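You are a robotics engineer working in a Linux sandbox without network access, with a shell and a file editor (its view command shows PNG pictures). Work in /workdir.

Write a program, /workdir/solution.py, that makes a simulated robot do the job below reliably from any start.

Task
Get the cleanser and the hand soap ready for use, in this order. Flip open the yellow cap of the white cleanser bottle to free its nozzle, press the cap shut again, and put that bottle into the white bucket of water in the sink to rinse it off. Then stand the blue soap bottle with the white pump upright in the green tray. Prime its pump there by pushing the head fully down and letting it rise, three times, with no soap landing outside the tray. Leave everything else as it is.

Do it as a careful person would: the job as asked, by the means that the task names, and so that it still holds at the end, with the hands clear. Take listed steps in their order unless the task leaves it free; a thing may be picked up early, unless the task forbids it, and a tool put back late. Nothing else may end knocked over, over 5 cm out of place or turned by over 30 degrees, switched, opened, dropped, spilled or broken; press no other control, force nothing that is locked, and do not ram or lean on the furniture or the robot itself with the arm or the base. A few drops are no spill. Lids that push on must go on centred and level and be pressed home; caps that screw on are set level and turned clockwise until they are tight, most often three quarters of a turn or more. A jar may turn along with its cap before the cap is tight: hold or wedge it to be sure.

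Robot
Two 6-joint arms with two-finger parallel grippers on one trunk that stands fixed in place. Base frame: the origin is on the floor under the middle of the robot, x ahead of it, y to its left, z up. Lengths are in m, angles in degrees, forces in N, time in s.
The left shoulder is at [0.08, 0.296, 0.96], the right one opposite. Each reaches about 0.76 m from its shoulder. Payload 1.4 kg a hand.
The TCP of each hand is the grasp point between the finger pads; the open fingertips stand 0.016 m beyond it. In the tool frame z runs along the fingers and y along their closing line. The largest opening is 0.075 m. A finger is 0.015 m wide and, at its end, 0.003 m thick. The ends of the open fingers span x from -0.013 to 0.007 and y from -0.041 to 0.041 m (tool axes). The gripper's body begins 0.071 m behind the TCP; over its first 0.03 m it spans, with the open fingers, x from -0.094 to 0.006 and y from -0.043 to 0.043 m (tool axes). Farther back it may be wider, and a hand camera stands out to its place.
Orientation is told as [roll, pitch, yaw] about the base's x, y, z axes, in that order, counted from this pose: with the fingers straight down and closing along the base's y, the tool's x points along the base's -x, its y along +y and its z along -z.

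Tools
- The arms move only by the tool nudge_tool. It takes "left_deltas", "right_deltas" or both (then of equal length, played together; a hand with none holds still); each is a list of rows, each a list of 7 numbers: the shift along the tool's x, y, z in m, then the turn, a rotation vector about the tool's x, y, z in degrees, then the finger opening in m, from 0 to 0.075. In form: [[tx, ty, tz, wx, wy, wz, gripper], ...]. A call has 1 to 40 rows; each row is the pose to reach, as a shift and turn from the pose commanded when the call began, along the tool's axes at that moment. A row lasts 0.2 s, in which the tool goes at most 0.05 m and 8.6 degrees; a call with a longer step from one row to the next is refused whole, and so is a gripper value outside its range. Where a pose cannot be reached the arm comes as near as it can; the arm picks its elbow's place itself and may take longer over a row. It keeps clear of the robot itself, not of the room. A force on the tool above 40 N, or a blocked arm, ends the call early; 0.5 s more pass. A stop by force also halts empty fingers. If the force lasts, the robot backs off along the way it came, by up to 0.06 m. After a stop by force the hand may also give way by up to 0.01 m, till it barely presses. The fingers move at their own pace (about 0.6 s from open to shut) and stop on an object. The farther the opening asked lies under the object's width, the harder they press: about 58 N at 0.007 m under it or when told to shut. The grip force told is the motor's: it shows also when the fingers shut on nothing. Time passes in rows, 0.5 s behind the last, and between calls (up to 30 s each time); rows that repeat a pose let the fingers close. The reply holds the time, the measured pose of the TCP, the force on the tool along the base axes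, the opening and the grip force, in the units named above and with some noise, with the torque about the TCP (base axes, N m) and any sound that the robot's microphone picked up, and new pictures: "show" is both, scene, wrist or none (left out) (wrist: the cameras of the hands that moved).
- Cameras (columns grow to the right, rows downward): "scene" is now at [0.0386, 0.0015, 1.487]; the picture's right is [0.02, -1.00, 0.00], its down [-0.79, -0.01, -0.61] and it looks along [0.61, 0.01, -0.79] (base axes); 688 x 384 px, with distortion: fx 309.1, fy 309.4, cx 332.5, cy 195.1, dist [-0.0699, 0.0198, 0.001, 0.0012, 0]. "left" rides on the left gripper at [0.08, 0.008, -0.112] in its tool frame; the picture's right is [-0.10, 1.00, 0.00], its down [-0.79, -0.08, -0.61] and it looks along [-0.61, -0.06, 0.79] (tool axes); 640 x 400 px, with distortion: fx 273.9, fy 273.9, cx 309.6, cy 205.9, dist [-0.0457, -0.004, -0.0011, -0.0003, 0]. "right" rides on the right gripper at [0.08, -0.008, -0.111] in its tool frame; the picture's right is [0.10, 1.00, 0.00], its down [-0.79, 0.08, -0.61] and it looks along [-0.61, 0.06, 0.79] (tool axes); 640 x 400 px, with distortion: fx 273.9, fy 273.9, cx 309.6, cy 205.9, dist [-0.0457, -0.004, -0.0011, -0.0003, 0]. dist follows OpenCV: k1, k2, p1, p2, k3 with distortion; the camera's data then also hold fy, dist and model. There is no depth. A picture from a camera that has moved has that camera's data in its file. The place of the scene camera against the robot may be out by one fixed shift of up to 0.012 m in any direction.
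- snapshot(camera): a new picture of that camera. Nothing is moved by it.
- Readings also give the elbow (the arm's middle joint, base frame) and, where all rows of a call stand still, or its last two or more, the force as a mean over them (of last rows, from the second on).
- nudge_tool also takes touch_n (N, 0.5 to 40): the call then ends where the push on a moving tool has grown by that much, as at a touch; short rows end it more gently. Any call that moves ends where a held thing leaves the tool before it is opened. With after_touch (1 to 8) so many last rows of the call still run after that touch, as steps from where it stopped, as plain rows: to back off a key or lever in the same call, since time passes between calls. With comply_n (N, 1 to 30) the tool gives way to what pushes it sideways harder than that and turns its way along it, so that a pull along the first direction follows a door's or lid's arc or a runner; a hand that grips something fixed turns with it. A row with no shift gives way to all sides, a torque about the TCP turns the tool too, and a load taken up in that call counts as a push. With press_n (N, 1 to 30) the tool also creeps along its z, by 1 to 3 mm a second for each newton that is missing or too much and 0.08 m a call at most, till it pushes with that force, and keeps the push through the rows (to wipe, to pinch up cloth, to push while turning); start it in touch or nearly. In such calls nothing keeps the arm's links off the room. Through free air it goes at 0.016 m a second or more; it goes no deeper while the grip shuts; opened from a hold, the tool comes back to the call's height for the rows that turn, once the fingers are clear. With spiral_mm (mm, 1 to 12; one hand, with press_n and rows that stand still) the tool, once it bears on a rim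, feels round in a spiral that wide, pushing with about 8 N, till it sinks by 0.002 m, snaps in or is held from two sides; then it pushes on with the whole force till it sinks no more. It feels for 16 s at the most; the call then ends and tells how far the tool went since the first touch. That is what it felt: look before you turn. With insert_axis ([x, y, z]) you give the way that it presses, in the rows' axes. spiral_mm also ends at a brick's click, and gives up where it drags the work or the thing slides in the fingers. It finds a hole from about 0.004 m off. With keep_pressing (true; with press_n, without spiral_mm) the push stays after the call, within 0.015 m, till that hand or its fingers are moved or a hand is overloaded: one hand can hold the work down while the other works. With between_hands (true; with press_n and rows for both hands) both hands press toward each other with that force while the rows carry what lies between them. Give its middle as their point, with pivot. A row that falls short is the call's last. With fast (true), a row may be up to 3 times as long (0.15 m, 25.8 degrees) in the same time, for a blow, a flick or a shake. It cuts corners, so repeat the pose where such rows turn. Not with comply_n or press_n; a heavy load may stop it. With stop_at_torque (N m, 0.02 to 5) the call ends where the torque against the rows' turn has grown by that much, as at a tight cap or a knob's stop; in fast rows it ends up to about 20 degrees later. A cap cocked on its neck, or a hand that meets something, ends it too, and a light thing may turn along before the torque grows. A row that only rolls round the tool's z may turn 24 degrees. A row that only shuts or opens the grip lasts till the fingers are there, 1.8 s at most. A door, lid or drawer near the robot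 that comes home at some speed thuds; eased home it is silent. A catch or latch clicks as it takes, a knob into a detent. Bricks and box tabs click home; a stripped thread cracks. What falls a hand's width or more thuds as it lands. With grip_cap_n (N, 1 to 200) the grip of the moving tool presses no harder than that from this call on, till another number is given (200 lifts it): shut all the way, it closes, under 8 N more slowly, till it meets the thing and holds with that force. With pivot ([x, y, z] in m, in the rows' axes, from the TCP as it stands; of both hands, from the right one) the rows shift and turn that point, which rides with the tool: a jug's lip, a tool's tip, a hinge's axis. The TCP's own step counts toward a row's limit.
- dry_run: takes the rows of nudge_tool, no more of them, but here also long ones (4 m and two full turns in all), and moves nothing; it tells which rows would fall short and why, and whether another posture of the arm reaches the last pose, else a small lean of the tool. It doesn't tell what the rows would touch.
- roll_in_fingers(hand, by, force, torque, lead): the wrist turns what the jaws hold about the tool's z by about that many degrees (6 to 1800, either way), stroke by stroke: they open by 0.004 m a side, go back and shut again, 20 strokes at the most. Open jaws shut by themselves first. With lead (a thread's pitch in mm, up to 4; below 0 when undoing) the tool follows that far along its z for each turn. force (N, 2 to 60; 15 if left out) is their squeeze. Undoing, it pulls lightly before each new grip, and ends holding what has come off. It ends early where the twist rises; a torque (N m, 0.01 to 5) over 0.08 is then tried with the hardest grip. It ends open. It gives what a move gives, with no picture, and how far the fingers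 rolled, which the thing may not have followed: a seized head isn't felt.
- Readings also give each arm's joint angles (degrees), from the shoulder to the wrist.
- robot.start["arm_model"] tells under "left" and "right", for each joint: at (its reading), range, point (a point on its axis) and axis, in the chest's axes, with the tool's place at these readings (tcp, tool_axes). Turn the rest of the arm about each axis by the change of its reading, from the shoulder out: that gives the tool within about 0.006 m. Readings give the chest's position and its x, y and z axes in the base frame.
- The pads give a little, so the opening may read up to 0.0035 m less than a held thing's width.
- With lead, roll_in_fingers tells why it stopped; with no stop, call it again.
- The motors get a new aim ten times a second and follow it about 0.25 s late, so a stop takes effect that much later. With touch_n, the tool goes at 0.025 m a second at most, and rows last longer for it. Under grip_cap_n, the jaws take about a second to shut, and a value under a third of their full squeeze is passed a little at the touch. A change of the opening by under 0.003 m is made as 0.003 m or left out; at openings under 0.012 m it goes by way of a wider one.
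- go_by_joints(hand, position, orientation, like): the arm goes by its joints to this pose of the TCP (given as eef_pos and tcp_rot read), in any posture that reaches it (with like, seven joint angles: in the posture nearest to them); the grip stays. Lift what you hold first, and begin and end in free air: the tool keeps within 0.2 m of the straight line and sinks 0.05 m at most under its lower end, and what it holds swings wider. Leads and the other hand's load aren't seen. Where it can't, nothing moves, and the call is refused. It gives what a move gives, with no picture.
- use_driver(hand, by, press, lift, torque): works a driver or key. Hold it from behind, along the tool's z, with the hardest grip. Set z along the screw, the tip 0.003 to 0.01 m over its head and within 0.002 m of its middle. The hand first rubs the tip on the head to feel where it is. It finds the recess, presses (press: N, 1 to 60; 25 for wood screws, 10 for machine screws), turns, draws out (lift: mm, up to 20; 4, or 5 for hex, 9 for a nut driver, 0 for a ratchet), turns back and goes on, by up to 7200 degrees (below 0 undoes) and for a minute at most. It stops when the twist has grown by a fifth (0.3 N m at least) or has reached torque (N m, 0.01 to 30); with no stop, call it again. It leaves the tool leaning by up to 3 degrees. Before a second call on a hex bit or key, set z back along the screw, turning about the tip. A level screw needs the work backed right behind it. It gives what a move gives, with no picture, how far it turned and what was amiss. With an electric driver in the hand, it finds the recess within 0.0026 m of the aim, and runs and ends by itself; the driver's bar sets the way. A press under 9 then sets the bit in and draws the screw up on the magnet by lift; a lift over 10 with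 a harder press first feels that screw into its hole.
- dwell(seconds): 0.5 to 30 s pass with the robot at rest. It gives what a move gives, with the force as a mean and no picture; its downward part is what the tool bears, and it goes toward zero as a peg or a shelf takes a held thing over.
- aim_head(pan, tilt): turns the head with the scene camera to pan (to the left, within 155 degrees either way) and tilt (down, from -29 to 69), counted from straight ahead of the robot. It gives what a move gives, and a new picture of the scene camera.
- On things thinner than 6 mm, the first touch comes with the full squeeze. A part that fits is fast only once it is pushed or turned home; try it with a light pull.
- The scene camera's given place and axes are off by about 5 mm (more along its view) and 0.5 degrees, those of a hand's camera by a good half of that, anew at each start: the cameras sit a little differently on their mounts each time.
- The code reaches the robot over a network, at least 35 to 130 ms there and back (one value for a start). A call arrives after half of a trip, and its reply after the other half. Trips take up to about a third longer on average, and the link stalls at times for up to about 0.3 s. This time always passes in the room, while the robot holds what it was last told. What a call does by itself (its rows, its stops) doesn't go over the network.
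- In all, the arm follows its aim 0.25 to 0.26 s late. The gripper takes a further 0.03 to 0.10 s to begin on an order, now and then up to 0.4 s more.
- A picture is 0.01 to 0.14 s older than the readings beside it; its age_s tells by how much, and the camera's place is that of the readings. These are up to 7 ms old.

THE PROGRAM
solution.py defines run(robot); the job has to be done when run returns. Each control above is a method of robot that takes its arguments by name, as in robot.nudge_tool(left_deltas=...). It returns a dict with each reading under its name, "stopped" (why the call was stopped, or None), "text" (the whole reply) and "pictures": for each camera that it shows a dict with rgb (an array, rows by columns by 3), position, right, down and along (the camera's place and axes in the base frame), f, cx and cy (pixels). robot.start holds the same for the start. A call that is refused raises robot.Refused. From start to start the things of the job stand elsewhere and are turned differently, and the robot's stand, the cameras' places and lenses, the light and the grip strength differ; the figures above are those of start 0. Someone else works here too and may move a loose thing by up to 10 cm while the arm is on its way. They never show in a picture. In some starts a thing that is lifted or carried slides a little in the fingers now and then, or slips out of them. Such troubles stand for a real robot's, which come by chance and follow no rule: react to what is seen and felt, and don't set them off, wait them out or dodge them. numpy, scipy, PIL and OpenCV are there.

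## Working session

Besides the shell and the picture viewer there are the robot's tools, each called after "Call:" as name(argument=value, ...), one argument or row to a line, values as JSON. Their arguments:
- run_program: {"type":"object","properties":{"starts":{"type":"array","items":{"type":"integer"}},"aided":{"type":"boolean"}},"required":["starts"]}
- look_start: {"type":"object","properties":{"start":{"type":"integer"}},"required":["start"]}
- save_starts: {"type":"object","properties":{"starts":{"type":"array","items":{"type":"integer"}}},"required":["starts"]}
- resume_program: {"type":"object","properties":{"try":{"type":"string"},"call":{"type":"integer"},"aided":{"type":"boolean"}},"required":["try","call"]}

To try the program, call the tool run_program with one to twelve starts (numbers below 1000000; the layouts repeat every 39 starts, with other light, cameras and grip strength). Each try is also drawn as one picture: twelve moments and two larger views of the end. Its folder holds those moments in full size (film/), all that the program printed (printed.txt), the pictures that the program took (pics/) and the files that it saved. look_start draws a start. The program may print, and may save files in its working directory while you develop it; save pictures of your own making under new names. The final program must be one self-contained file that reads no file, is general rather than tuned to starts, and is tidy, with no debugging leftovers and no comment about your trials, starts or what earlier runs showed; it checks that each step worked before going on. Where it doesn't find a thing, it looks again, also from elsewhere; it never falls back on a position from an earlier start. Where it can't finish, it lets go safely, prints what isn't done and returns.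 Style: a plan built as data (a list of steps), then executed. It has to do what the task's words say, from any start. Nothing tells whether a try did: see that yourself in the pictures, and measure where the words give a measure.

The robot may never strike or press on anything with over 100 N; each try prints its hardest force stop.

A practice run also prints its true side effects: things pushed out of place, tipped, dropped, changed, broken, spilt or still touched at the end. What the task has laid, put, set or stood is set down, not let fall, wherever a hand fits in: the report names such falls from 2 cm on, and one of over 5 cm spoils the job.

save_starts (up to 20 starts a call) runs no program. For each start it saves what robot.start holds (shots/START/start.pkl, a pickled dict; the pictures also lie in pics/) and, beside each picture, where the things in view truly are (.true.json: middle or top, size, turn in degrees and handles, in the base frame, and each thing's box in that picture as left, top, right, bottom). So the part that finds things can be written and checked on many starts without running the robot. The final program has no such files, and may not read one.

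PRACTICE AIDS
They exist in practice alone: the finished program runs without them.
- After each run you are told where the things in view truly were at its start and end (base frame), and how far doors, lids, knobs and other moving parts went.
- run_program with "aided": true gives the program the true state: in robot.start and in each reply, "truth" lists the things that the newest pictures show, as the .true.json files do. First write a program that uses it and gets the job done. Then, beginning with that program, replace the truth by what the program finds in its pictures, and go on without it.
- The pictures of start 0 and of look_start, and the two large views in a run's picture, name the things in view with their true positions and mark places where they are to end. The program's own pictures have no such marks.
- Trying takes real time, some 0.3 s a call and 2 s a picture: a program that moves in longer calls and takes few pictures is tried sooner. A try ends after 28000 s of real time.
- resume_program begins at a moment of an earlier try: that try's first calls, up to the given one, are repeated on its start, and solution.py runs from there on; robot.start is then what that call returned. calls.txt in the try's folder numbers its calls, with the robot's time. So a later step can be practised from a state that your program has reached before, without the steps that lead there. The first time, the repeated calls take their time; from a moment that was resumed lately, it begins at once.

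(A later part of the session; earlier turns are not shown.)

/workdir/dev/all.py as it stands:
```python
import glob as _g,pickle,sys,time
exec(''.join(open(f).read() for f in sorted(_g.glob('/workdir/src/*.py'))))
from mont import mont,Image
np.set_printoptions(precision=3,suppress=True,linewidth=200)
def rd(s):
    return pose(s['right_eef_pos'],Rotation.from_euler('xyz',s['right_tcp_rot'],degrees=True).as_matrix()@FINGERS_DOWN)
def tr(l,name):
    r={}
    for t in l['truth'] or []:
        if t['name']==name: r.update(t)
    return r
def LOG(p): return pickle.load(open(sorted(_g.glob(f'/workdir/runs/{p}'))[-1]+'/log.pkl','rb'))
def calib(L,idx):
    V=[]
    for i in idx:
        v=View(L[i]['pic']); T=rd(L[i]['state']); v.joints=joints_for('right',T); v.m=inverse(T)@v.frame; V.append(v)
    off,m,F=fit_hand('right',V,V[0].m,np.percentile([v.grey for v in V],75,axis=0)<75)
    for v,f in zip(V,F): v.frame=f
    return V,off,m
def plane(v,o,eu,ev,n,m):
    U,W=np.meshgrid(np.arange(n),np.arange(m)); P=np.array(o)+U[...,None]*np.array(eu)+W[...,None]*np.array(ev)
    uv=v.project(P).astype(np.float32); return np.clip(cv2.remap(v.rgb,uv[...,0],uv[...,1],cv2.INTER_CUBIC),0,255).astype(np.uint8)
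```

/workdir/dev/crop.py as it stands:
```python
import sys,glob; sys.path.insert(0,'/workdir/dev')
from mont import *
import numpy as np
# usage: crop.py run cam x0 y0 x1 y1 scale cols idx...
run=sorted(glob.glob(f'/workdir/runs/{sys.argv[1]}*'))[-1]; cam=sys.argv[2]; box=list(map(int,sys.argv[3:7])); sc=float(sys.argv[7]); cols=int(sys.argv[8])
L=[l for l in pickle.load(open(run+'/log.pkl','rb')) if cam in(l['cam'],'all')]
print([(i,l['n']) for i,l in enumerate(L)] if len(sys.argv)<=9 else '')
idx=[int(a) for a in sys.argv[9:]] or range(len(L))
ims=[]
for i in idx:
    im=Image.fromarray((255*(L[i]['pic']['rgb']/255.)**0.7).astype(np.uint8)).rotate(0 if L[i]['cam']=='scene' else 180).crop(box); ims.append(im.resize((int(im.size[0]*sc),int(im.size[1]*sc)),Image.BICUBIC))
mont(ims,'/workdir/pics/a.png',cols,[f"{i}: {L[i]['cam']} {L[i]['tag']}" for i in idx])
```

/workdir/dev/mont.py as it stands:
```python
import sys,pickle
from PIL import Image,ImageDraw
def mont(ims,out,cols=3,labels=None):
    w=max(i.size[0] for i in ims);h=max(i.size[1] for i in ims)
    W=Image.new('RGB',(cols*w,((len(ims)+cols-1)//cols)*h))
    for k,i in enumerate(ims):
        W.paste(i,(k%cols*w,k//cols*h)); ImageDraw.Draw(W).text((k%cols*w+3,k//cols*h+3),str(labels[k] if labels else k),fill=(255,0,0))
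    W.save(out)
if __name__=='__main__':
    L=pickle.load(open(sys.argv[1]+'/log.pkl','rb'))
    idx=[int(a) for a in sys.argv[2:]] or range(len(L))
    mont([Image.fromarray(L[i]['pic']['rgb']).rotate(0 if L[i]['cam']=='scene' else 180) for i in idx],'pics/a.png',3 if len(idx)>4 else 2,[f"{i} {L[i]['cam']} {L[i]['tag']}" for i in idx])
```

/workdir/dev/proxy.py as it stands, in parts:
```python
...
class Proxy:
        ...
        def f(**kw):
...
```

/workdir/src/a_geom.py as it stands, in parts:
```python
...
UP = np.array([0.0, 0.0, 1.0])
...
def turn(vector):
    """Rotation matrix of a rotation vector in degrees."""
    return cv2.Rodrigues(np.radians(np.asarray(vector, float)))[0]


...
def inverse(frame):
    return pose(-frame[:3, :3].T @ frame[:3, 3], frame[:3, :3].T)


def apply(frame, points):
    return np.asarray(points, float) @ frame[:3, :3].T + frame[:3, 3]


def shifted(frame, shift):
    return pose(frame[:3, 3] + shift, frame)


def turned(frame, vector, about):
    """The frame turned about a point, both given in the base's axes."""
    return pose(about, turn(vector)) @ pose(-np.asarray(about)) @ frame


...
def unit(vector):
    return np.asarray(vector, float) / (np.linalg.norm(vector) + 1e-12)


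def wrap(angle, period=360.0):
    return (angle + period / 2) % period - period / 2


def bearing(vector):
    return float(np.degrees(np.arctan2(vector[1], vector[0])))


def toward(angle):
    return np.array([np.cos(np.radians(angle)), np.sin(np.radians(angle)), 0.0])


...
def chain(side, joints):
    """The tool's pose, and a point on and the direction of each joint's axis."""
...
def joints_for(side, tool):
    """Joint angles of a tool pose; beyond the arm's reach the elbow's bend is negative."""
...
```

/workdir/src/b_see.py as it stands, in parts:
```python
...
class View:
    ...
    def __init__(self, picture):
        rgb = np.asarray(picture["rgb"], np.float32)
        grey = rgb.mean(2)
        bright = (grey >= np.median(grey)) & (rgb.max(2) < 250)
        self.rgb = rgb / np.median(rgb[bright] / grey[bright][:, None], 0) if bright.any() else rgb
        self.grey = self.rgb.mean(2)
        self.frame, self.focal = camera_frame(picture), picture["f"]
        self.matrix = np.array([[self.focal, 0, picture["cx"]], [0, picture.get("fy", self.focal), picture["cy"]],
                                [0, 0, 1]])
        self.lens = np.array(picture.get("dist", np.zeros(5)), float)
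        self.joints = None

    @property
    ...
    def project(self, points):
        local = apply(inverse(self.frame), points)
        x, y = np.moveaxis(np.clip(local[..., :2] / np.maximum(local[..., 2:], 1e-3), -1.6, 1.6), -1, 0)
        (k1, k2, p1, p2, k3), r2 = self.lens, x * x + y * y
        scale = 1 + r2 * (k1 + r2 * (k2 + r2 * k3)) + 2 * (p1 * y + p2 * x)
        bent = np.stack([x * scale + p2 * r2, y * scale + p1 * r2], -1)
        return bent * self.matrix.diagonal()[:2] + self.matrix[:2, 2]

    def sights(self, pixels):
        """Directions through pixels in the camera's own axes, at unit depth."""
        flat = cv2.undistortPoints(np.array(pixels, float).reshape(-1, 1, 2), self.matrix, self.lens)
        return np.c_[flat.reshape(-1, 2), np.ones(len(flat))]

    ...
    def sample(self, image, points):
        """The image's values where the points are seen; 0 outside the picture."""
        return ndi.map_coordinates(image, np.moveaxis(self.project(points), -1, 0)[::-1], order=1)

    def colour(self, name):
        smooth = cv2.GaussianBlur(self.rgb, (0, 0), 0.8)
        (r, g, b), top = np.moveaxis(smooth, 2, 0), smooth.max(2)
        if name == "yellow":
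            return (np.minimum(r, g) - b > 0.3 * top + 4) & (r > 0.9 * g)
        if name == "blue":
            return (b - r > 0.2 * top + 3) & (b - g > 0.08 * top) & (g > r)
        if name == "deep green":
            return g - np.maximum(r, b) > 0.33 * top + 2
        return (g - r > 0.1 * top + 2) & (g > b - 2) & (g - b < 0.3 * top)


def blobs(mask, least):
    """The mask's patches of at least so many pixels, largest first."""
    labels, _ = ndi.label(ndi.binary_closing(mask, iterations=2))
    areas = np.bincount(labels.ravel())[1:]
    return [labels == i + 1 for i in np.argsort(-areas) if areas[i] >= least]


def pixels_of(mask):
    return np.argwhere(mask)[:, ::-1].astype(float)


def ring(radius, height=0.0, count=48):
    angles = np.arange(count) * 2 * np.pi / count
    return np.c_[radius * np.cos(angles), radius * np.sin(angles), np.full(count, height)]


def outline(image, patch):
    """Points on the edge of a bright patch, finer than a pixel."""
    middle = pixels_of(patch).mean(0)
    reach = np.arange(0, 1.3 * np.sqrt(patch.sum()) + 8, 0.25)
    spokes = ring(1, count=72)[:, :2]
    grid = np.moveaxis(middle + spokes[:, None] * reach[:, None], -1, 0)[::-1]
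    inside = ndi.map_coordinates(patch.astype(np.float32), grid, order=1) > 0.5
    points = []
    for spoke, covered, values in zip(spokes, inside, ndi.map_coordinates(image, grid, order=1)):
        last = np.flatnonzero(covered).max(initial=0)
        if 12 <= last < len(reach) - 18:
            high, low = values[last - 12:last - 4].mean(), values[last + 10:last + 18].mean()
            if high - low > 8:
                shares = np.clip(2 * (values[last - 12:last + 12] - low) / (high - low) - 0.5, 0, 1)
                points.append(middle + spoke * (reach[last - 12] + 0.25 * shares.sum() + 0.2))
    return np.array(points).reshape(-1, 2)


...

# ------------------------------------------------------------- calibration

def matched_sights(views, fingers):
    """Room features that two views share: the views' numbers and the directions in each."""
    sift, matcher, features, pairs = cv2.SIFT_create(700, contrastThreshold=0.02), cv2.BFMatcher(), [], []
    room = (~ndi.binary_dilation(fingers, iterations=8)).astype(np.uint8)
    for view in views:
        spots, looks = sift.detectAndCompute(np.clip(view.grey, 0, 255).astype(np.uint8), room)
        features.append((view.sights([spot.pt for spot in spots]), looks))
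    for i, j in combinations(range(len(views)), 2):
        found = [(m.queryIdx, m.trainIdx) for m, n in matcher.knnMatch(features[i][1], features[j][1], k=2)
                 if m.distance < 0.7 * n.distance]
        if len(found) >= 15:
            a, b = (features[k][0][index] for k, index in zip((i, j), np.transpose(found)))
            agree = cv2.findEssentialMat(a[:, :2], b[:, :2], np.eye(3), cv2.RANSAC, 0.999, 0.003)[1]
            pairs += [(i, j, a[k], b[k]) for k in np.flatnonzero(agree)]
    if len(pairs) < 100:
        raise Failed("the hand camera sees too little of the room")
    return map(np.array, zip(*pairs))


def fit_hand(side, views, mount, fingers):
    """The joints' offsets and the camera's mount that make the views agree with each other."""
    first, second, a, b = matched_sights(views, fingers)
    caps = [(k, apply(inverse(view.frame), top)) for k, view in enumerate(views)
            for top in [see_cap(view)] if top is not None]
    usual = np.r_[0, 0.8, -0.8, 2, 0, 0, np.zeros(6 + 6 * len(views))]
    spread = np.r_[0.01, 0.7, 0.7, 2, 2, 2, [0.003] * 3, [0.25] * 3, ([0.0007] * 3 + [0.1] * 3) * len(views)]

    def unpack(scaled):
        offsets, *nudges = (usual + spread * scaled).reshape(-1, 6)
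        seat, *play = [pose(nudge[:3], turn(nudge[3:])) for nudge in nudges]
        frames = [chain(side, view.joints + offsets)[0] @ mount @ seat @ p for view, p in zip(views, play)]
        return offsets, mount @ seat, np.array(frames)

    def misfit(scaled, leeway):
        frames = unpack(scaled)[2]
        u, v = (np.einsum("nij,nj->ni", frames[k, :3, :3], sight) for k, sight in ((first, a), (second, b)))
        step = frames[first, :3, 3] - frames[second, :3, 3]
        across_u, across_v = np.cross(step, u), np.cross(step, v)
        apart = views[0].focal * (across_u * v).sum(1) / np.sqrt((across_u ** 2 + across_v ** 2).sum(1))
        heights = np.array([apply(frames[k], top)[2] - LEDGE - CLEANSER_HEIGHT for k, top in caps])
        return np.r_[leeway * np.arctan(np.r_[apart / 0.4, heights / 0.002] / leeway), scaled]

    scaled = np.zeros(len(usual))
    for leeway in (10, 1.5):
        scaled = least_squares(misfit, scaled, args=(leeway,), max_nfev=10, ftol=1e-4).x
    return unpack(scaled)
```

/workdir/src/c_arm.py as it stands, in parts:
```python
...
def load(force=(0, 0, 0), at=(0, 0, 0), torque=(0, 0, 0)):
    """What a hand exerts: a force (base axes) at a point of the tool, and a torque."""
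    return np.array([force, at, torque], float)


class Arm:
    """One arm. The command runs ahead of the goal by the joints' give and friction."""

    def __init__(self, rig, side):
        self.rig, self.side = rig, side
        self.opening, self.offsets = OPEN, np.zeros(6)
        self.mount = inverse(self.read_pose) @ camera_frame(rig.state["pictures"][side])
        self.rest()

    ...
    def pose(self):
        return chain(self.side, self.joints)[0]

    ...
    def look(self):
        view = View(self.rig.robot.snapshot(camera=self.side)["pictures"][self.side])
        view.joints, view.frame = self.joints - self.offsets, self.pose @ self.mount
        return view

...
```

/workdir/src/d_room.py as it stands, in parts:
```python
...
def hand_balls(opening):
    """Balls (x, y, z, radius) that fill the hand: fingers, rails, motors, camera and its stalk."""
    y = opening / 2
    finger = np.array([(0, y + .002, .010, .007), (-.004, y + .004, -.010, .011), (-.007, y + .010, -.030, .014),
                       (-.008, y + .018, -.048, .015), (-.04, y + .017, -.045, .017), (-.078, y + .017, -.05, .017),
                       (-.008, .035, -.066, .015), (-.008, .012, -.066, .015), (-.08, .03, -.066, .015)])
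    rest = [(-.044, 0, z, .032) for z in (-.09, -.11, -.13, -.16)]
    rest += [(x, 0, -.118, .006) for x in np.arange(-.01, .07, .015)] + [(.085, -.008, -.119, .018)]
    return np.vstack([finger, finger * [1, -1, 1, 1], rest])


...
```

```bash
cd /workdir && python3 - <<'E'
s=open('src/b_see.py').read()
a=s.index('def outline'); b=s.index('# ------------------------------------------------------------- calibration')
s=s[:a]+'''def outline(view, patch):
    """Sights to the edge of a yellow patch, finer than a pixel, except where a finger hides it."""
    contour = max(cv2.findContours(patch.astype(np.uint8), cv2.RETR_EXTERNAL, cv2.CHAIN_APPROX_NONE)[0], key=len)
    spots = contour[::1 + len(contour) // 150, 0]
    slopes = [cv2.Sobel(cv2.GaussianBlur(patch.astype(np.float32), (0, 0), 1.5), -1, k, 1 - k) for k in (1, 0)]
    outward = np.array([-unit([slope[y, x] for slope in slopes]) for x, y in spots])
    grid = np.moveaxis(spots[:, None] + outward[:, None] * np.arange(-3, 4.1, 0.25)[:, None], -1, 0)[::-1]
    yellowness = ndi.map_coordinates(view.rgb[..., :2].min(2) - view.rgb[..., 2], grid, order=1)
    low, high = yellowness[:, -6:].mean(1), yellowness[:, :6].mean(1)
    shares = np.clip(2 * (yellowness - low[:, None]) / np.maximum(high - low, 1)[:, None] - 0.5, 0, 1)
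    edge = spots + outward * (0.25 * shares.sum(1, keepdims=True) - 2.85)
    hidden = ndi.map_coordinates(view.fingers.astype(float), grid[:, :, -4], order=1, cval=1) > 0.3
    return view.sights(edge)[(high - low > 8) & ~hidden, :2]


# ---------------------------------------------------------------- cleanser

LEDGE, CLEANSER_HEIGHT, CAP_RADIUS, LID_RANGE = 0.828, 0.215, 0.020, 150.0
# The cap's frame lies in the middle of its top, with x towards the lid's tab.
HINGE = np.array([-0.020, 0.0, -0.008])
CAP_BASE = np.vstack([ring(CAP_RADIUS, -0.010), ring(CAP_RADIUS, -0.023)])
LID = np.vstack([ring(CAP_RADIUS - 0.001), ring(CAP_RADIUS, -0.001), ring(CAP_RADIUS, -0.010)])
TAB = np.array(list(product((0.017, 0.0235), (-0.008, 0.008), (-0.0095, -0.0065))))
SPOKES = ring(1, count=120)[:, :2].T


def lid_swing(cap, angle):
    """The motion, in the base frame, that takes the shut lid to an angle."""
    return turned(np.eye(4), -angle * cap[:3, 1], apply(cap, HINGE))


def beyond_hull(view, edge, points):
    """Pixels by which sights lie outside the outline of a convex body."""
    local = apply(inverse(view.frame), points)
    return view.focal * (edge @ SPOKES - (local[:, :2] / local[:, 2:] @ SPOKES).max(0)).max(1)


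def cap_misfit(view, edge, cap, angle=0.0, lid_parts=(LID,)):
    lid = lid_swing(cap, angle) @ cap
    bodies = [apply(cap, CAP_BASE)] + [apply(lid, part) for part in lid_parts]
    return np.min([beyond_hull(view, edge, body) for body in bodies], 0)


def see_cap(view, axes=np.eye(3)):
    """The top of the shut cap in a hand camera's view and its edge, or (None, None)."""
    found = [(0.0006, None, None)]
    for patch in blobs(view.colour("yellow"), 200)[:4]:
        edge = outline(view, patch)
        if len(edge) >= 25:
            start = apply(view.frame, np.r_[edge.mean(0), 1] * 0.034 * view.focal / np.sqrt(patch.sum())) + 0.011 * UP
            fit = least_squares(lambda mm: cap_misfit(view, edge, pose(start + mm / 1000, axes)), np.zeros(3),
                                loss="soft_l1", f_scale=0.3, x_scale=10, max_nfev=40)
            top = start + fit.x / 1000
            found.append((np.percentile(abs(fit.fun), 65) * np.linalg.norm(top - view.place) / view.focal, top, edge))
    return min(found, key=lambda entry: entry[0])[1:]


def see_tab(views):
    """The bearing of the lid's tab, from the bump it makes in the cap's outline, or None."""
    bearings, gains = np.arange(0, 360, 2), np.zeros(180)
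    for view in views:
        top, edge = see_cap(view)
        if top is not None:
            plain = cap_misfit(view, edge, pose(top))
            tabs = [beyond_hull(view, edge, top + TAB @ turn([0, 0, -angle])) for angle in bearings]
            gains += (np.minimum(abs(plain), 3) - np.minimum(abs(np.minimum(plain, tabs)), 3)).sum(1)
    gains = ndi.gaussian_filter1d(gains, 1.5, mode="wrap")
    return float(bearings[gains.argmax()]) if gains.max() > 5 else None


def see_lid(view, cap):
    """The cap's pose, looked for near a known one, and its lid's angle; or None."""
    patches = blobs(view.colour("yellow"), 60)
    spot, size = view.project(cap[:3, 3]), 0.04 * view.focal / np.linalg.norm(cap[:3, 3] - view.place)
    edges = [outline(view, patch) for patch in patches if np.linalg.norm(pixels_of(patch).mean(0) - spot) < size]
    edge = np.vstack(edges + [np.zeros((0, 2))])
    if len(edge) < 30:
        return None

    def misfit(x):
        return np.r_[cap_misfit(view, edge, shifted(cap, x[:3] / 1000), x[3], (LID, TAB)), x[:3] / 20]

    fit = min((least_squares(misfit, [0, 0, 0, angle], loss="soft_l1", f_scale=0.4, x_scale=5, max_nfev=30)
               for angle in (1, 35, 70, 105, 140)), key=lambda f: f.cost)
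    return (shifted(cap, fit.x[:3] / 1000), fit.x[3]) if np.median(abs(fit.fun)) < 1.2 else None


'''+s[b:]
s=s.replace("        self.joints = None\n","        self.joints, self.fingers = None, np.zeros(grey.shape, bool)\n")
s=s.replace("for top in [see_cap(view)] if","for top in [see_cap(view)[0]] if")
open('src/b_see.py','w').write(s)
E
cat > /tmp/t.py <<'E'
import sys; sys.path[:0]=['dev']
from all import *
for r in('011_start6','011_start13','011_start20','011_start34','010_start4','010_start12','010_start1'):
    L=LOG(r); V,off,m=calib(L,[1,3,4,5,7] if '011' in r else range(1,12)); t=time.time()
    C=[see_cap(v)[0] for v in V]; t=(time.time()-t)/len(V); ok=[i for i,c in enumerate(C) if c is not None]
    D=np.array([unit(C[i]-V[i].place) for i in ok]); C=np.array([C[i] for i in ok]); tri=np.linalg.solve(sum(np.eye(3)-np.outer(d,d) for d in D),sum((np.eye(3)-np.outer(d,d))@x for d,x in zip(D,C)))
    print(r,'%.2fs'%t,'tab',(tr(L[0],'cream cleanser')['yaw']-90)%360,see_tab(V[1:4]),[see_tab([v]) for v in V])
    print('   dist/along',[(int(np.linalg.norm(tri-V[i].place)*1e3),round(float((c-tri)@d*1e3),1)) for i,c,d in zip(ok,C,D)])
    K=pose(tri,turn([0,0,see_tab(V)])); print('   lid',[None if x is None else round(float(x[1]),1) for x in (see_lid(v,K) for v in V)])
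E
python3 /tmp/t.py
```

```text
Traceback (most recent call last):
  File "/tmp/t.py", line 4, in <module>
    L=LOG(r); V,off,m=calib(L,[1,3,4,5,7] if '011' in r else range(1,12)); t=time.time()
                      ~~~~~^^^^^^^^^^^^^^^^^^^^^^^^^^^^^^^^^^^^^^^^^^^^^^
  File "/workdir/dev/all.py", line 17, in calib
    off,m,F=fit_hand('right',V,V[0].m,np.percentile([v.grey for v in V],75,axis=0)<75)
            ~~~~~~~~^^^^^^^^^^^^^^^^^^^^^^^^^^^^^^^^^^^^^^^^^^^^^^^^^^^^^^^^^^^^^^^^^^
  File "<string>", line 328, in fit_hand
  File "<string>", line 322, in matched_sights
all.Failed: the hand camera sees too little of the room
```

```bash
cd /workdir && python3 dev/crop.py 011_start6 all 0 0 688 400 0.8 3
```

```text
[(0, 4), (1, 6), (2, 8), (3, 10), (4, 12), (5, 14), (6, 16), (7, 18), (8, 20), (9, 22), (10, 24)]
```

View /workdir/pics/a.png

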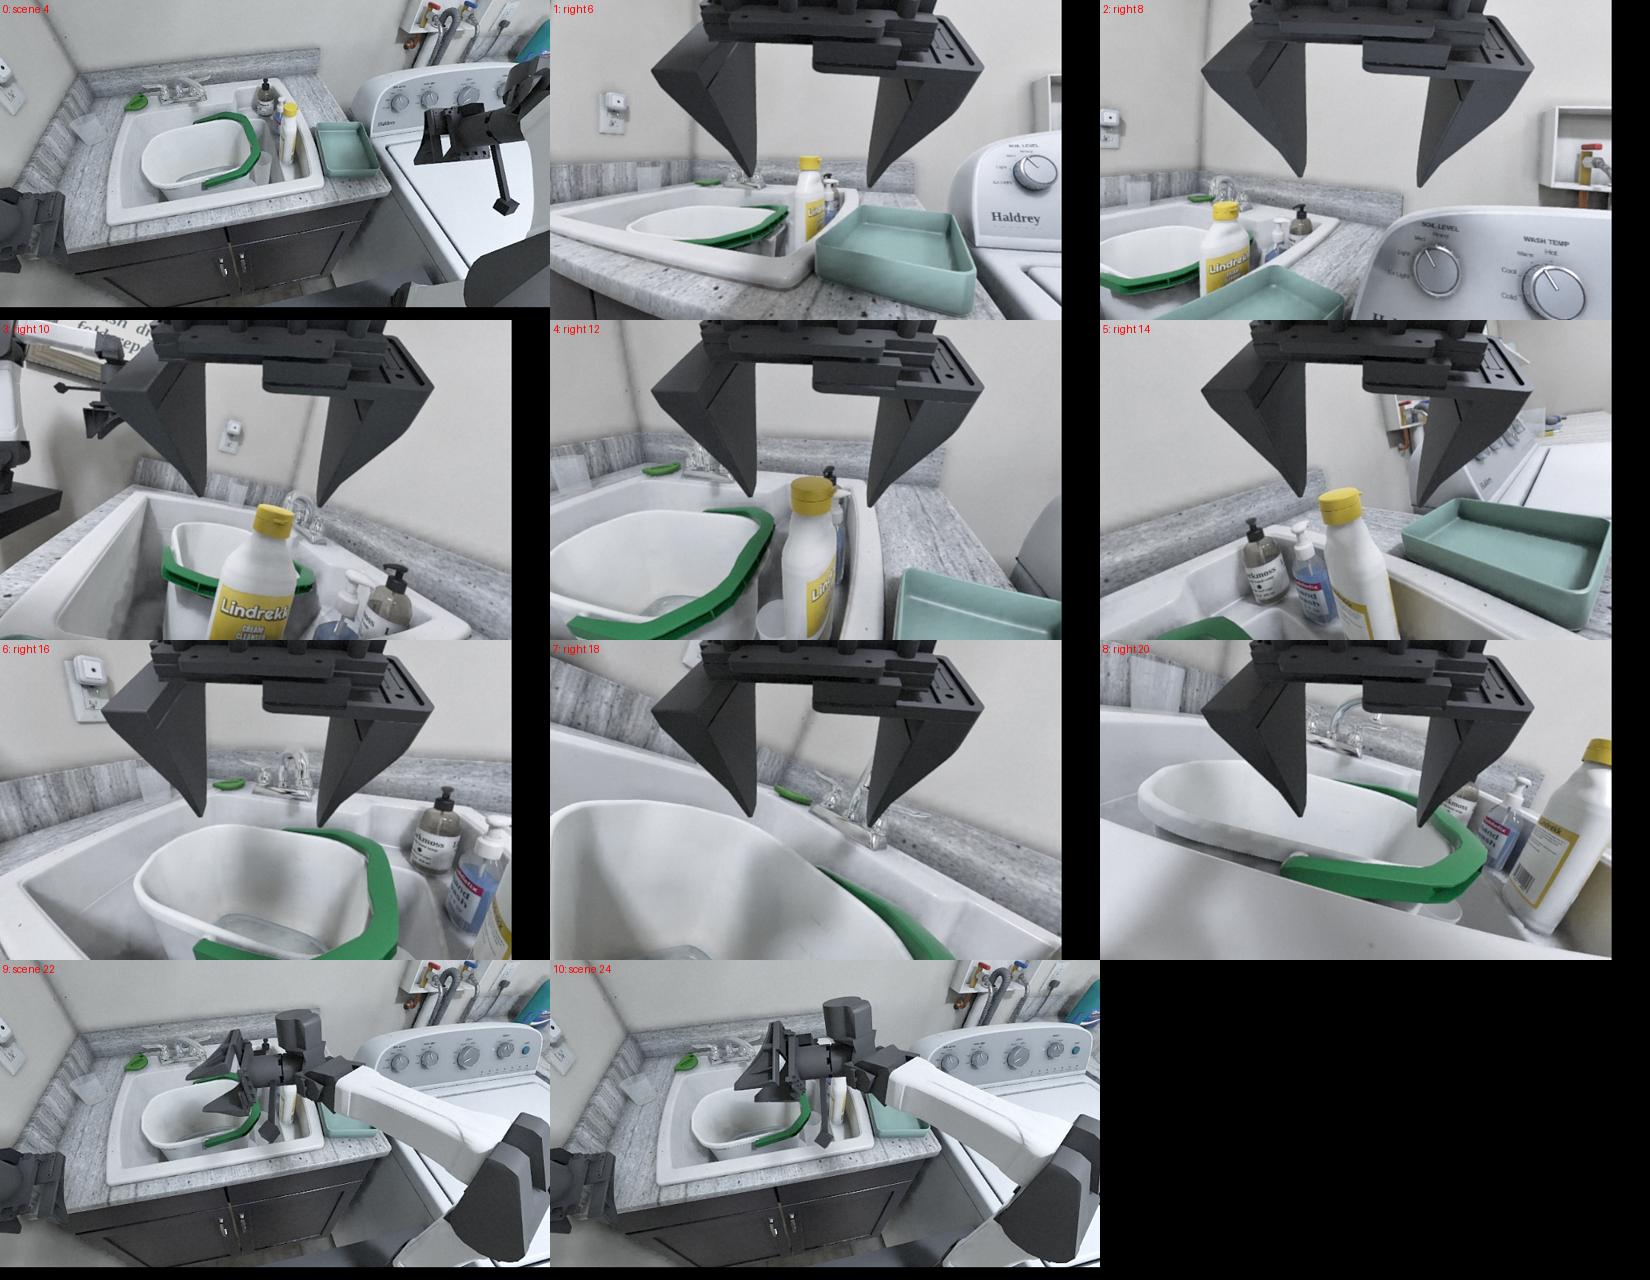

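```bash
cd /workdir && python3 - <<'E'
s=open('src/b_see.py').read()
s=s.replace("def matched_sights(views, fingers):","def matched_sights(views):").replace("cv2.SIFT_create(700, contrastThreshold=0.02)","cv2.SIFT_create(1500, contrastThreshold=0.012)")
s=s.replace("    room = (~ndi.binary_dilation(fingers, iterations=8)).astype(np.uint8)\n    for view in views:\n","    for view in views:\n        room = (~ndi.binary_dilation(view.fingers, iterations=10)).astype(np.uint8)\n")
s=s.replace("def fit_hand(side, views, mount, fingers):","def fit_hand(side, views, mount):").replace("matched_sights(views, fingers)","matched_sights(views)")
s=s.replace("m.distance < 0.7 *","m.distance < 0.75 *").replace("            pairs += [(i, j, a[k], b[k]) for k in np.flatnonzero(agree)]","            if np.count_nonzero(agree) >= 12:\n                pairs += [(i, j, a[k], b[k]) for k in np.flatnonzero(agree)[::1 + np.count_nonzero(agree) // 80]]")
s=s.replace('''    def colour(self, name):''','''    def shadow(self, *bodies):
        """The pixels that convex bodies cover."""
        mask = np.zeros(self.grey.shape, np.uint8)
        for points in bodies:
            cv2.fillConvexPoly(mask, cv2.convexHull(np.round(16 * self.project(points)).astype(np.int32)), 1, shift=4)
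        return mask > 0

    def colour(self, name):''')
open('src/b_see.py','w').write(s)
s=open('src/c_arm.py').read()
s=s.replace('''        view.joints, view.frame = self.joints - self.offsets, self.pose @ self.mount
''','''        view.joints = joints_for(self.side, view.frame @ inverse(self.told_mount))
        tool = chain(self.side, view.joints + self.offsets)[0]
        view.frame = tool @ self.mount
        view.fingers = view.shadow(*(apply(tool, body) for body in finger_bodies(self.width)))
''').replace("        self.mount = inverse(self.read_pose)","        self.mount = self.told_mount = inverse(self.read_pose)")
s=s.replace('''class Arm:''','''def finger_bodies(opening):
    """Corners of the two wedge-shaped fingers and of their rails."""
    y = opening / 2
    finger = np.array([*product((-0.009, 0.0055), (y, y + 0.003), [0.016]),
                       *product((-0.09, 0.006), (y, y + 0.034), [-0.055])])
    return finger, finger * [1, -1, 1], np.array(list(product((-0.09, 0.006), (-0.07, 0.07), (-0.053, -0.1))))


class Arm:''')
open('src/c_arm.py','w').write(s)
s=open('dev/all.py').read()
s=s.replace("v.m=inverse(T)@v.frame;","v.m=inverse(T)@v.frame; v.fingers=v.shadow(*(apply(T,b) for b in finger_bodies(L[i]['state']['right_grip_width'])));").replace(",np.percentile([v.grey for v in V],75,axis=0)<75","")
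open('dev/all.py','w').write(s)
s=open('src/d_room.py').read()
s=s.replace("for z in (-.09, -.11, -.13, -.16)]","for z in (-.09, -.11, -.13, -.16)] + [(-.12, 0, -.15, .035)]")
open('src/d_room.py','w').write(s)
E
sed -i 's/\[1,3,4,5,7\]/[1,3,4,5,7,2,6]/' /tmp/t.py; python3 /tmp/t.py; python3 - <<'E'
import sys; sys.path[:0]=['/workdir/dev']
from all import *
for q in [(-22,-100,76,66,42,-50),(-5,-125,108,45,22,25),(8,-105,80,74,8,-35),(35,-92,72,76,-8,5),(40,-78,54,58,-45,62),(30,-48,26,50,-8,-28),(18,-75,50,40,8,5)]:
    T=chain('right',q)[0]; c=apply(T,[.08,0,-.112]); al=T[:3,:3]@[-.61,.06,.79]; print(q,T[:3,3],c,round(bearing(al)),round(np.degrees(np.arcsin(-al[2]))))
E
```

```text
011_start6 0.05s tab 261.0 272.0 [None, None, 274.0, None, None, None, None]
   dist/along [(418, -4.4), (228, 1.2), (205, -1.5), (217, -3.7), (447, 5.6)]
   lid [2.8, 2.8, 2.0, 1.6, None, 1.9, None]
011_start13 0.04s tab 112.0 None [None, None, None, None, None, None, None]
   dist/along [(455, -1.0), (242, -1.3), (210, 0.7), (231, -0.2), (486, 1.3)]
(-22, -100, 76, 66, 42, -50) [ 0.416 -0.351  1.154] [ 0.31  -0.438  1.144] 43 -5
(-5, -125, 108, 45, 22, 25) [ 0.352 -0.246  1.111] [ 0.215 -0.244  1.102] 1 -8
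(8, -105, 80, 74, 8, -35) [ 0.369 -0.258  1.115] [ 0.261 -0.335  1.151] 39 14
(35, -92, 72, 76, -8, 5) [ 0.354 -0.118  1.087] [ 0.236 -0.173  1.134] 29 18
(40, -78, 54, 58, -45, 62) [ 0.482 -0.063  1.181] [0.364 0.006 1.166] -29 -10
(30, -48, 26, 50, -8, -28) [ 0.619 -0.028  1.106] [ 0.512 -0.114  1.098] 43 -4
(18, -75, 50, 40, 8, 5) [ 0.561 -0.109  1.218] [ 0.441 -0.157  1.17 ] 25 -23Traceback (most recent call last):
  File "/tmp/t.py", line 9, in <module>
    K=pose(tri,turn([0,0,see_tab(V)])); print('   lid',[None if x is None else round(float(x[1]),1) for x in (see_lid(v,K) for v in V)])
                                                                                                             ^^^^^^^^^^^^^^^^^^^^^^^^^
  File "/tmp/t.py", line 9, in <genexpr>
    K=pose(tri,turn([0,0,see_tab(V)])); print('   lid',[None if x is None else round(float(x[1]),1) for x in (see_lid(v,K) for v in V)])
                                                                                                              ~~~~~~~^^^^^
  File "<string>", line 307, in see_lid
  File "<string>", line 307, in <genexpr>
    return func(*args, **kwargs)
    raise ValueError("Residuals are not finite in the initial point.")
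ValueError: Residuals are not finite in the initial point.
```

```bash
cd /workdir && cat >> dev/all.py <<'E'
def capcrop(v,top,edge,K=None,ang=0,S=400,half=.035):
    u,w=v.project(top-[0,0,.008]); r=half*v.focal/np.linalg.norm(top-v.place); k=S/2/r
    im=cv2.warpAffine(np.clip(v.rgb,0,255).astype(np.uint8),np.array([[k,0,-(u-r)*k],[0,k,-(w-r)*k]]),(S,S),flags=cv2.INTER_CUBIC); f=lambda P:((v.project(P)-[u-r,w-r])*k).round().astype(np.int32)
    if edge is not None:
        for p in f(apply(v.frame,np.c_[edge,np.ones(len(edge))])): cv2.circle(im,tuple(map(int,p)),1,(255,0,0),-1)
    if K is not None:
        for P in(apply(K,CAP_BASE),apply(lid_swing(K,ang)@K,LID),apply(lid_swing(K,ang)@K,TAB)): cv2.polylines(im,[cv2.convexHull(f(P))],True,(0,0,255))
    return Image.fromarray(im).rotate(180)
E
cat > /tmp/t2.py <<'E'
import sys; sys.path[:0]=['dev']
from all import *
ims=[]
for r in('011_start6','011_start13','011_start20','011_start34','010_start4'):
    L=LOG(r); V,off,m=calib(L,[1,3,4,5,7,2,6] if '011' in r else [2,1,4,10,19,5,6,7,8])
    for v in V[1:4]:
        top,e=see_cap(v); ims.append(capcrop(v,top,e,pose(top,turn([0,0,tr(L[0],'cream cleanser')['yaw']-90])),S=330,half=.03))
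mont(ims,'pics/a.png',6)
E
python3 /tmp/t2.py
```

```text
(no output)
```

View /workdir/pics/a.png

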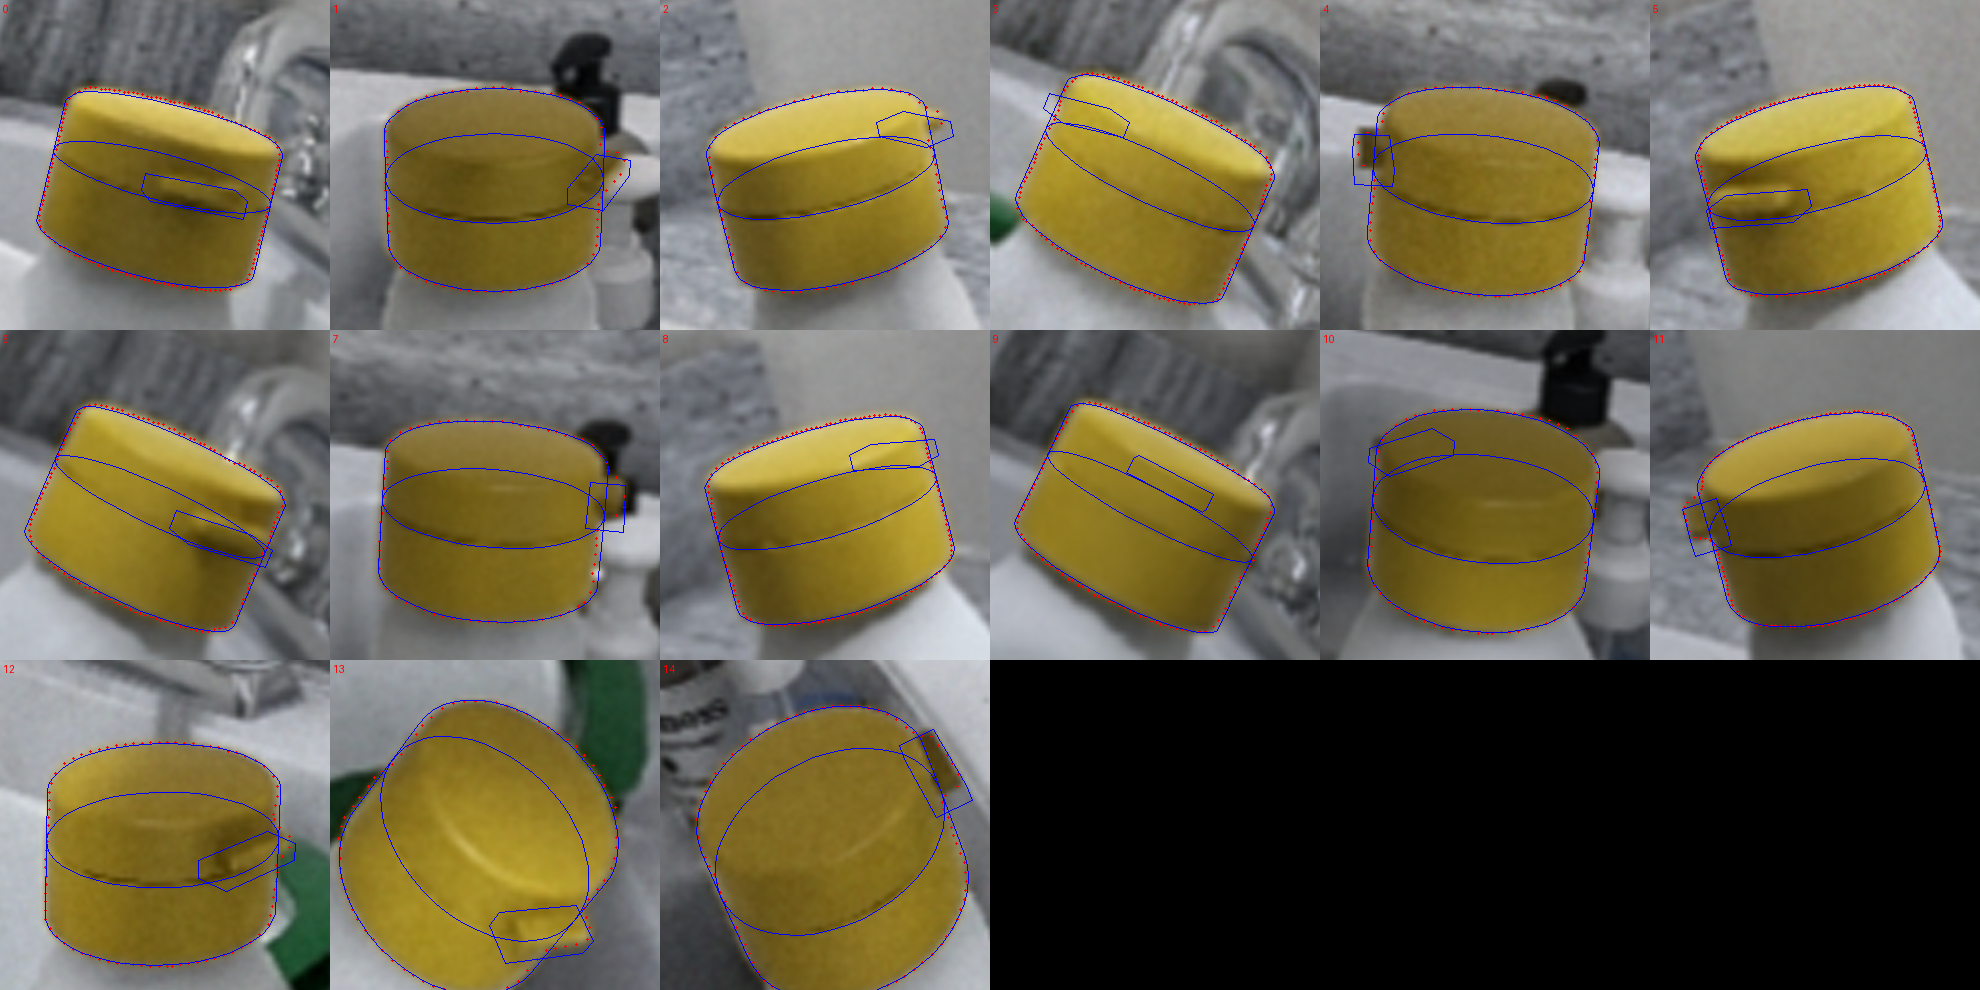

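```bash
cd /workdir && cat > /tmp/t2.py <<'E'
import sys; sys.path[:0]=['dev']
from all import *
ims=[];lab=[];DS=[]
for r in('011_start6','011_start13','011_start20','011_start34','010_start4','010_start12','010_start1'):
    L=LOG(r); V,off,m=calib(L,[1,3,4,5,7,2,6,8] if '011' in r else [2,1,4,10,19,5,6,7,8])
    top=np.median([x for x in (see_cap(v)[0] for v in V[1:4])],0); K=pose(top,turn([0,0,tr(L[0],'cream cleanser')['yaw']-90])); DS.append((r,V,K))
    for v in V:
        b=bearing(apply(inverse(K),v.place))
        if v.sample(v.grey,apply(K,[[0,0,-.13]]))[0]>0:
            for c in(0,90,180,-90):
                if abs(wrap(b-c))<(50 if c%180==0 else 10) and len(ims)<16:
                    n=K[:3,:3]@toward(c); e=np.cross(UP,n); im=plane(v,top+n*(.02 if c%180==0 else 0)-.06*e,e*.0005,-UP*.0005,240,440).copy()
                    for x in range(0,240,20):
                        for y in range(0,440,20): cv2.circle(im,(x,y),2 if x==120 and y%100==0 else 0,(255,0,0),-1)
                    ims.append(Image.fromarray(im)); lab.append(round(b))
mont(ims,'pics/a.png',8,lab); pickle.dump(DS,open('/tmp/ds.pkl','wb'))
E
python3 /tmp/t2.py
```

```text
(no output)
```

View /workdir/pics/a.png

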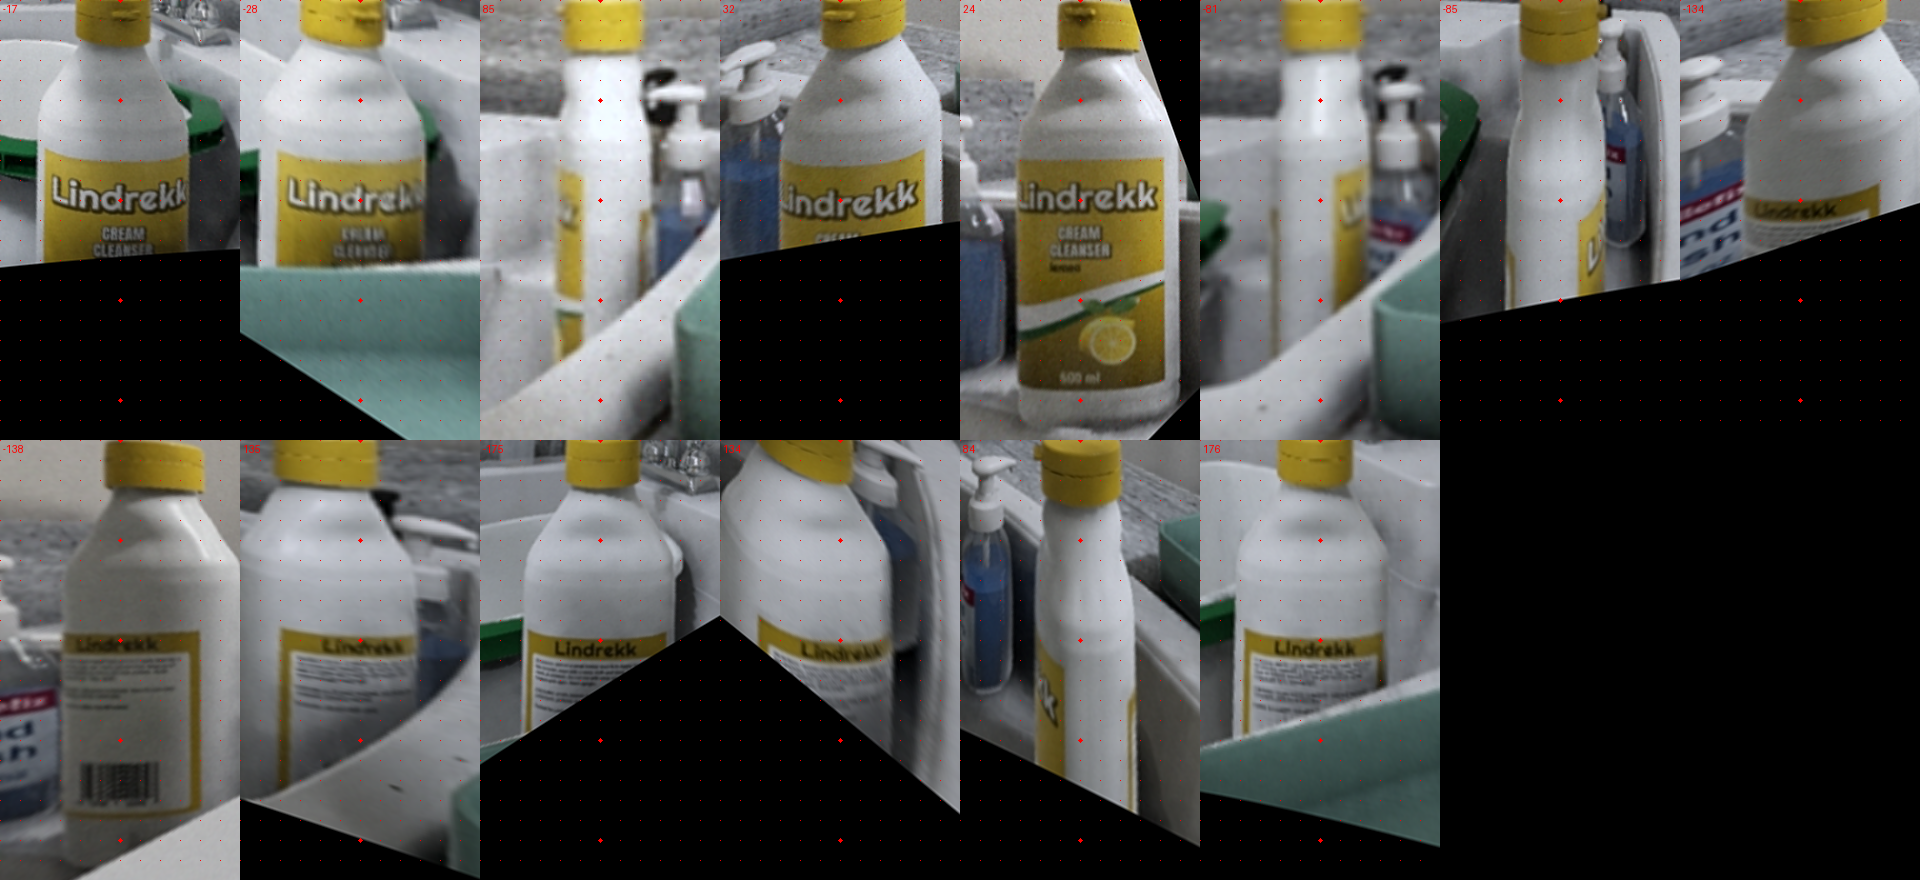

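```bash
cd /workdir && cat > /tmp/t2.py <<'E'
import sys; sys.path[:0]=['dev']
from all import *
DS=pickle.load(open('/tmp/ds.pkl','rb'))
def labels(n,wf,wb):
    c=ring(1,count=160)[:,:2]; size=np.array([.023,.040]); e=c/(abs(c/size)**n).sum(1,keepdims=True)**(1/n)
    t=np.roll(e,-1,0)-np.roll(e,1,0); out=np.c_[t[:,1],-t[:,0],0*t[:,0]]
    P=[];N=[]
    for z in np.arange(-.080,-.14,-.002):
        m=np.where(e[:,0]>0,abs(e[:,1])<wf,(abs(e[:,1])<wb)&(z<-.096)&((z>-.108)|(abs(e[:,1])>wb-.004)))
        P.append(np.c_[e,z+0*e[:,0]][m]);N.append(out[m])
    return np.vstack(P),np.vstack(N)
Y=[[v.colour('yellow')-.35 for v in V] for r,V,K in DS]
for prm in product((2.6,3.2,4),(.034,.036),(.031,.033)):
    P,N=labels(*prm); o=[]
    for (r,V,K),y in zip(DS,Y):
        A=np.arange(-180,180,2); s=np.zeros(len(A))
        for v,m in zip(V,y):
            for i,a in enumerate(A):
                F=K@pose(axes=turn([0,0,a])); s[i]+=np.maximum(N@unit(apply(inverse(F),v.place)),0)@v.sample(m,apply(F,P))
        b=A[s.argmax()]; o.append(f'{b} ({s[abs(wrap(A-b))>40].max()/s.max():.2f})')
    print(prm,o)
E
python3 /tmp/t2.py
```

```text
(2.6, 0.034, 0.031) ['-6 (-0.05)', '6 (0.19)', '-6 (-0.21)', '6 (-0.48)', '8 (-0.06)', '4 (1.81)', '0 (-0.57)']
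(2.6, 0.034, 0.033) ['-6 (-0.07)', '6 (0.14)', '-6 (-0.27)', '6 (-0.76)', '8 (-0.06)', '4 (1.62)', '-8 (-0.66)']
(2.6, 0.036, 0.031) ['-2 (-0.05)', '0 (0.09)', '0 (-0.25)', '4 (-0.55)', '8 (-0.04)', '4 (2.31)', '2 (-0.56)']
(2.6, 0.036, 0.033) ['2 (0.01)', '0 (0.05)', '0 (-0.26)', '-4 (-0.80)', '8 (-0.04)', '4 (1.94)', '2 (-0.64)']
(3.2, 0.034, 0.031) ['-10 (0.01)', '10 (0.29)', '-10 (-0.15)', '-10 (-0.90)', '0 (0.07)', '4 (1.29)', '-12 (-0.42)']
(3.2, 0.034, 0.033) ['-10 (-0.06)', '10 (0.23)', '-10 (-0.32)', '-6 (-1.13)', '0 (0.07)', '4 (1.25)', '-12 (-0.52)']
(3.2, 0.036, 0.031) ['-4 (-0.07)', '6 (0.21)', '-6 (-0.25)', '4 (-0.71)', '2 (0.02)', '4 (1.68)', '-4 (-0.56)']
(3.2, 0.036, 0.033) ['-4 (-0.10)', '6 (0.15)', '-6 (-0.38)', '-6 (-1.13)', '2 (0.01)', '4 (1.46)', '-4 (-0.63)']
(4, 0.034, 0.031) ['-12 (-0.01)', '12 (0.32)', '-12 (-0.29)', '-10 (-1.09)', '0 (0.01)', '124 (1.12)', '-14 (-0.39)']
(4, 0.034, 0.033) ['-12 (-0.02)', '12 (0.31)', '-12 (-0.33)', '-8 (-1.16)', '0 (0.01)', '124 (1.17)', '-14 (-0.44)']
(4, 0.036, 0.031) ['-6 (-0.12)', '8 (0.23)', '-6 (-0.48)', '-10 (-1.43)', '0 (0.04)', '4 (1.05)', '-8 (-0.63)']
(4, 0.036, 0.033) ['-6 (-0.13)', '8 (0.21)', '-6 (-0.52)', '-8 (-1.36)', '0 (0.03)', '4 (1.01)', '-8 (-0.67)']
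```

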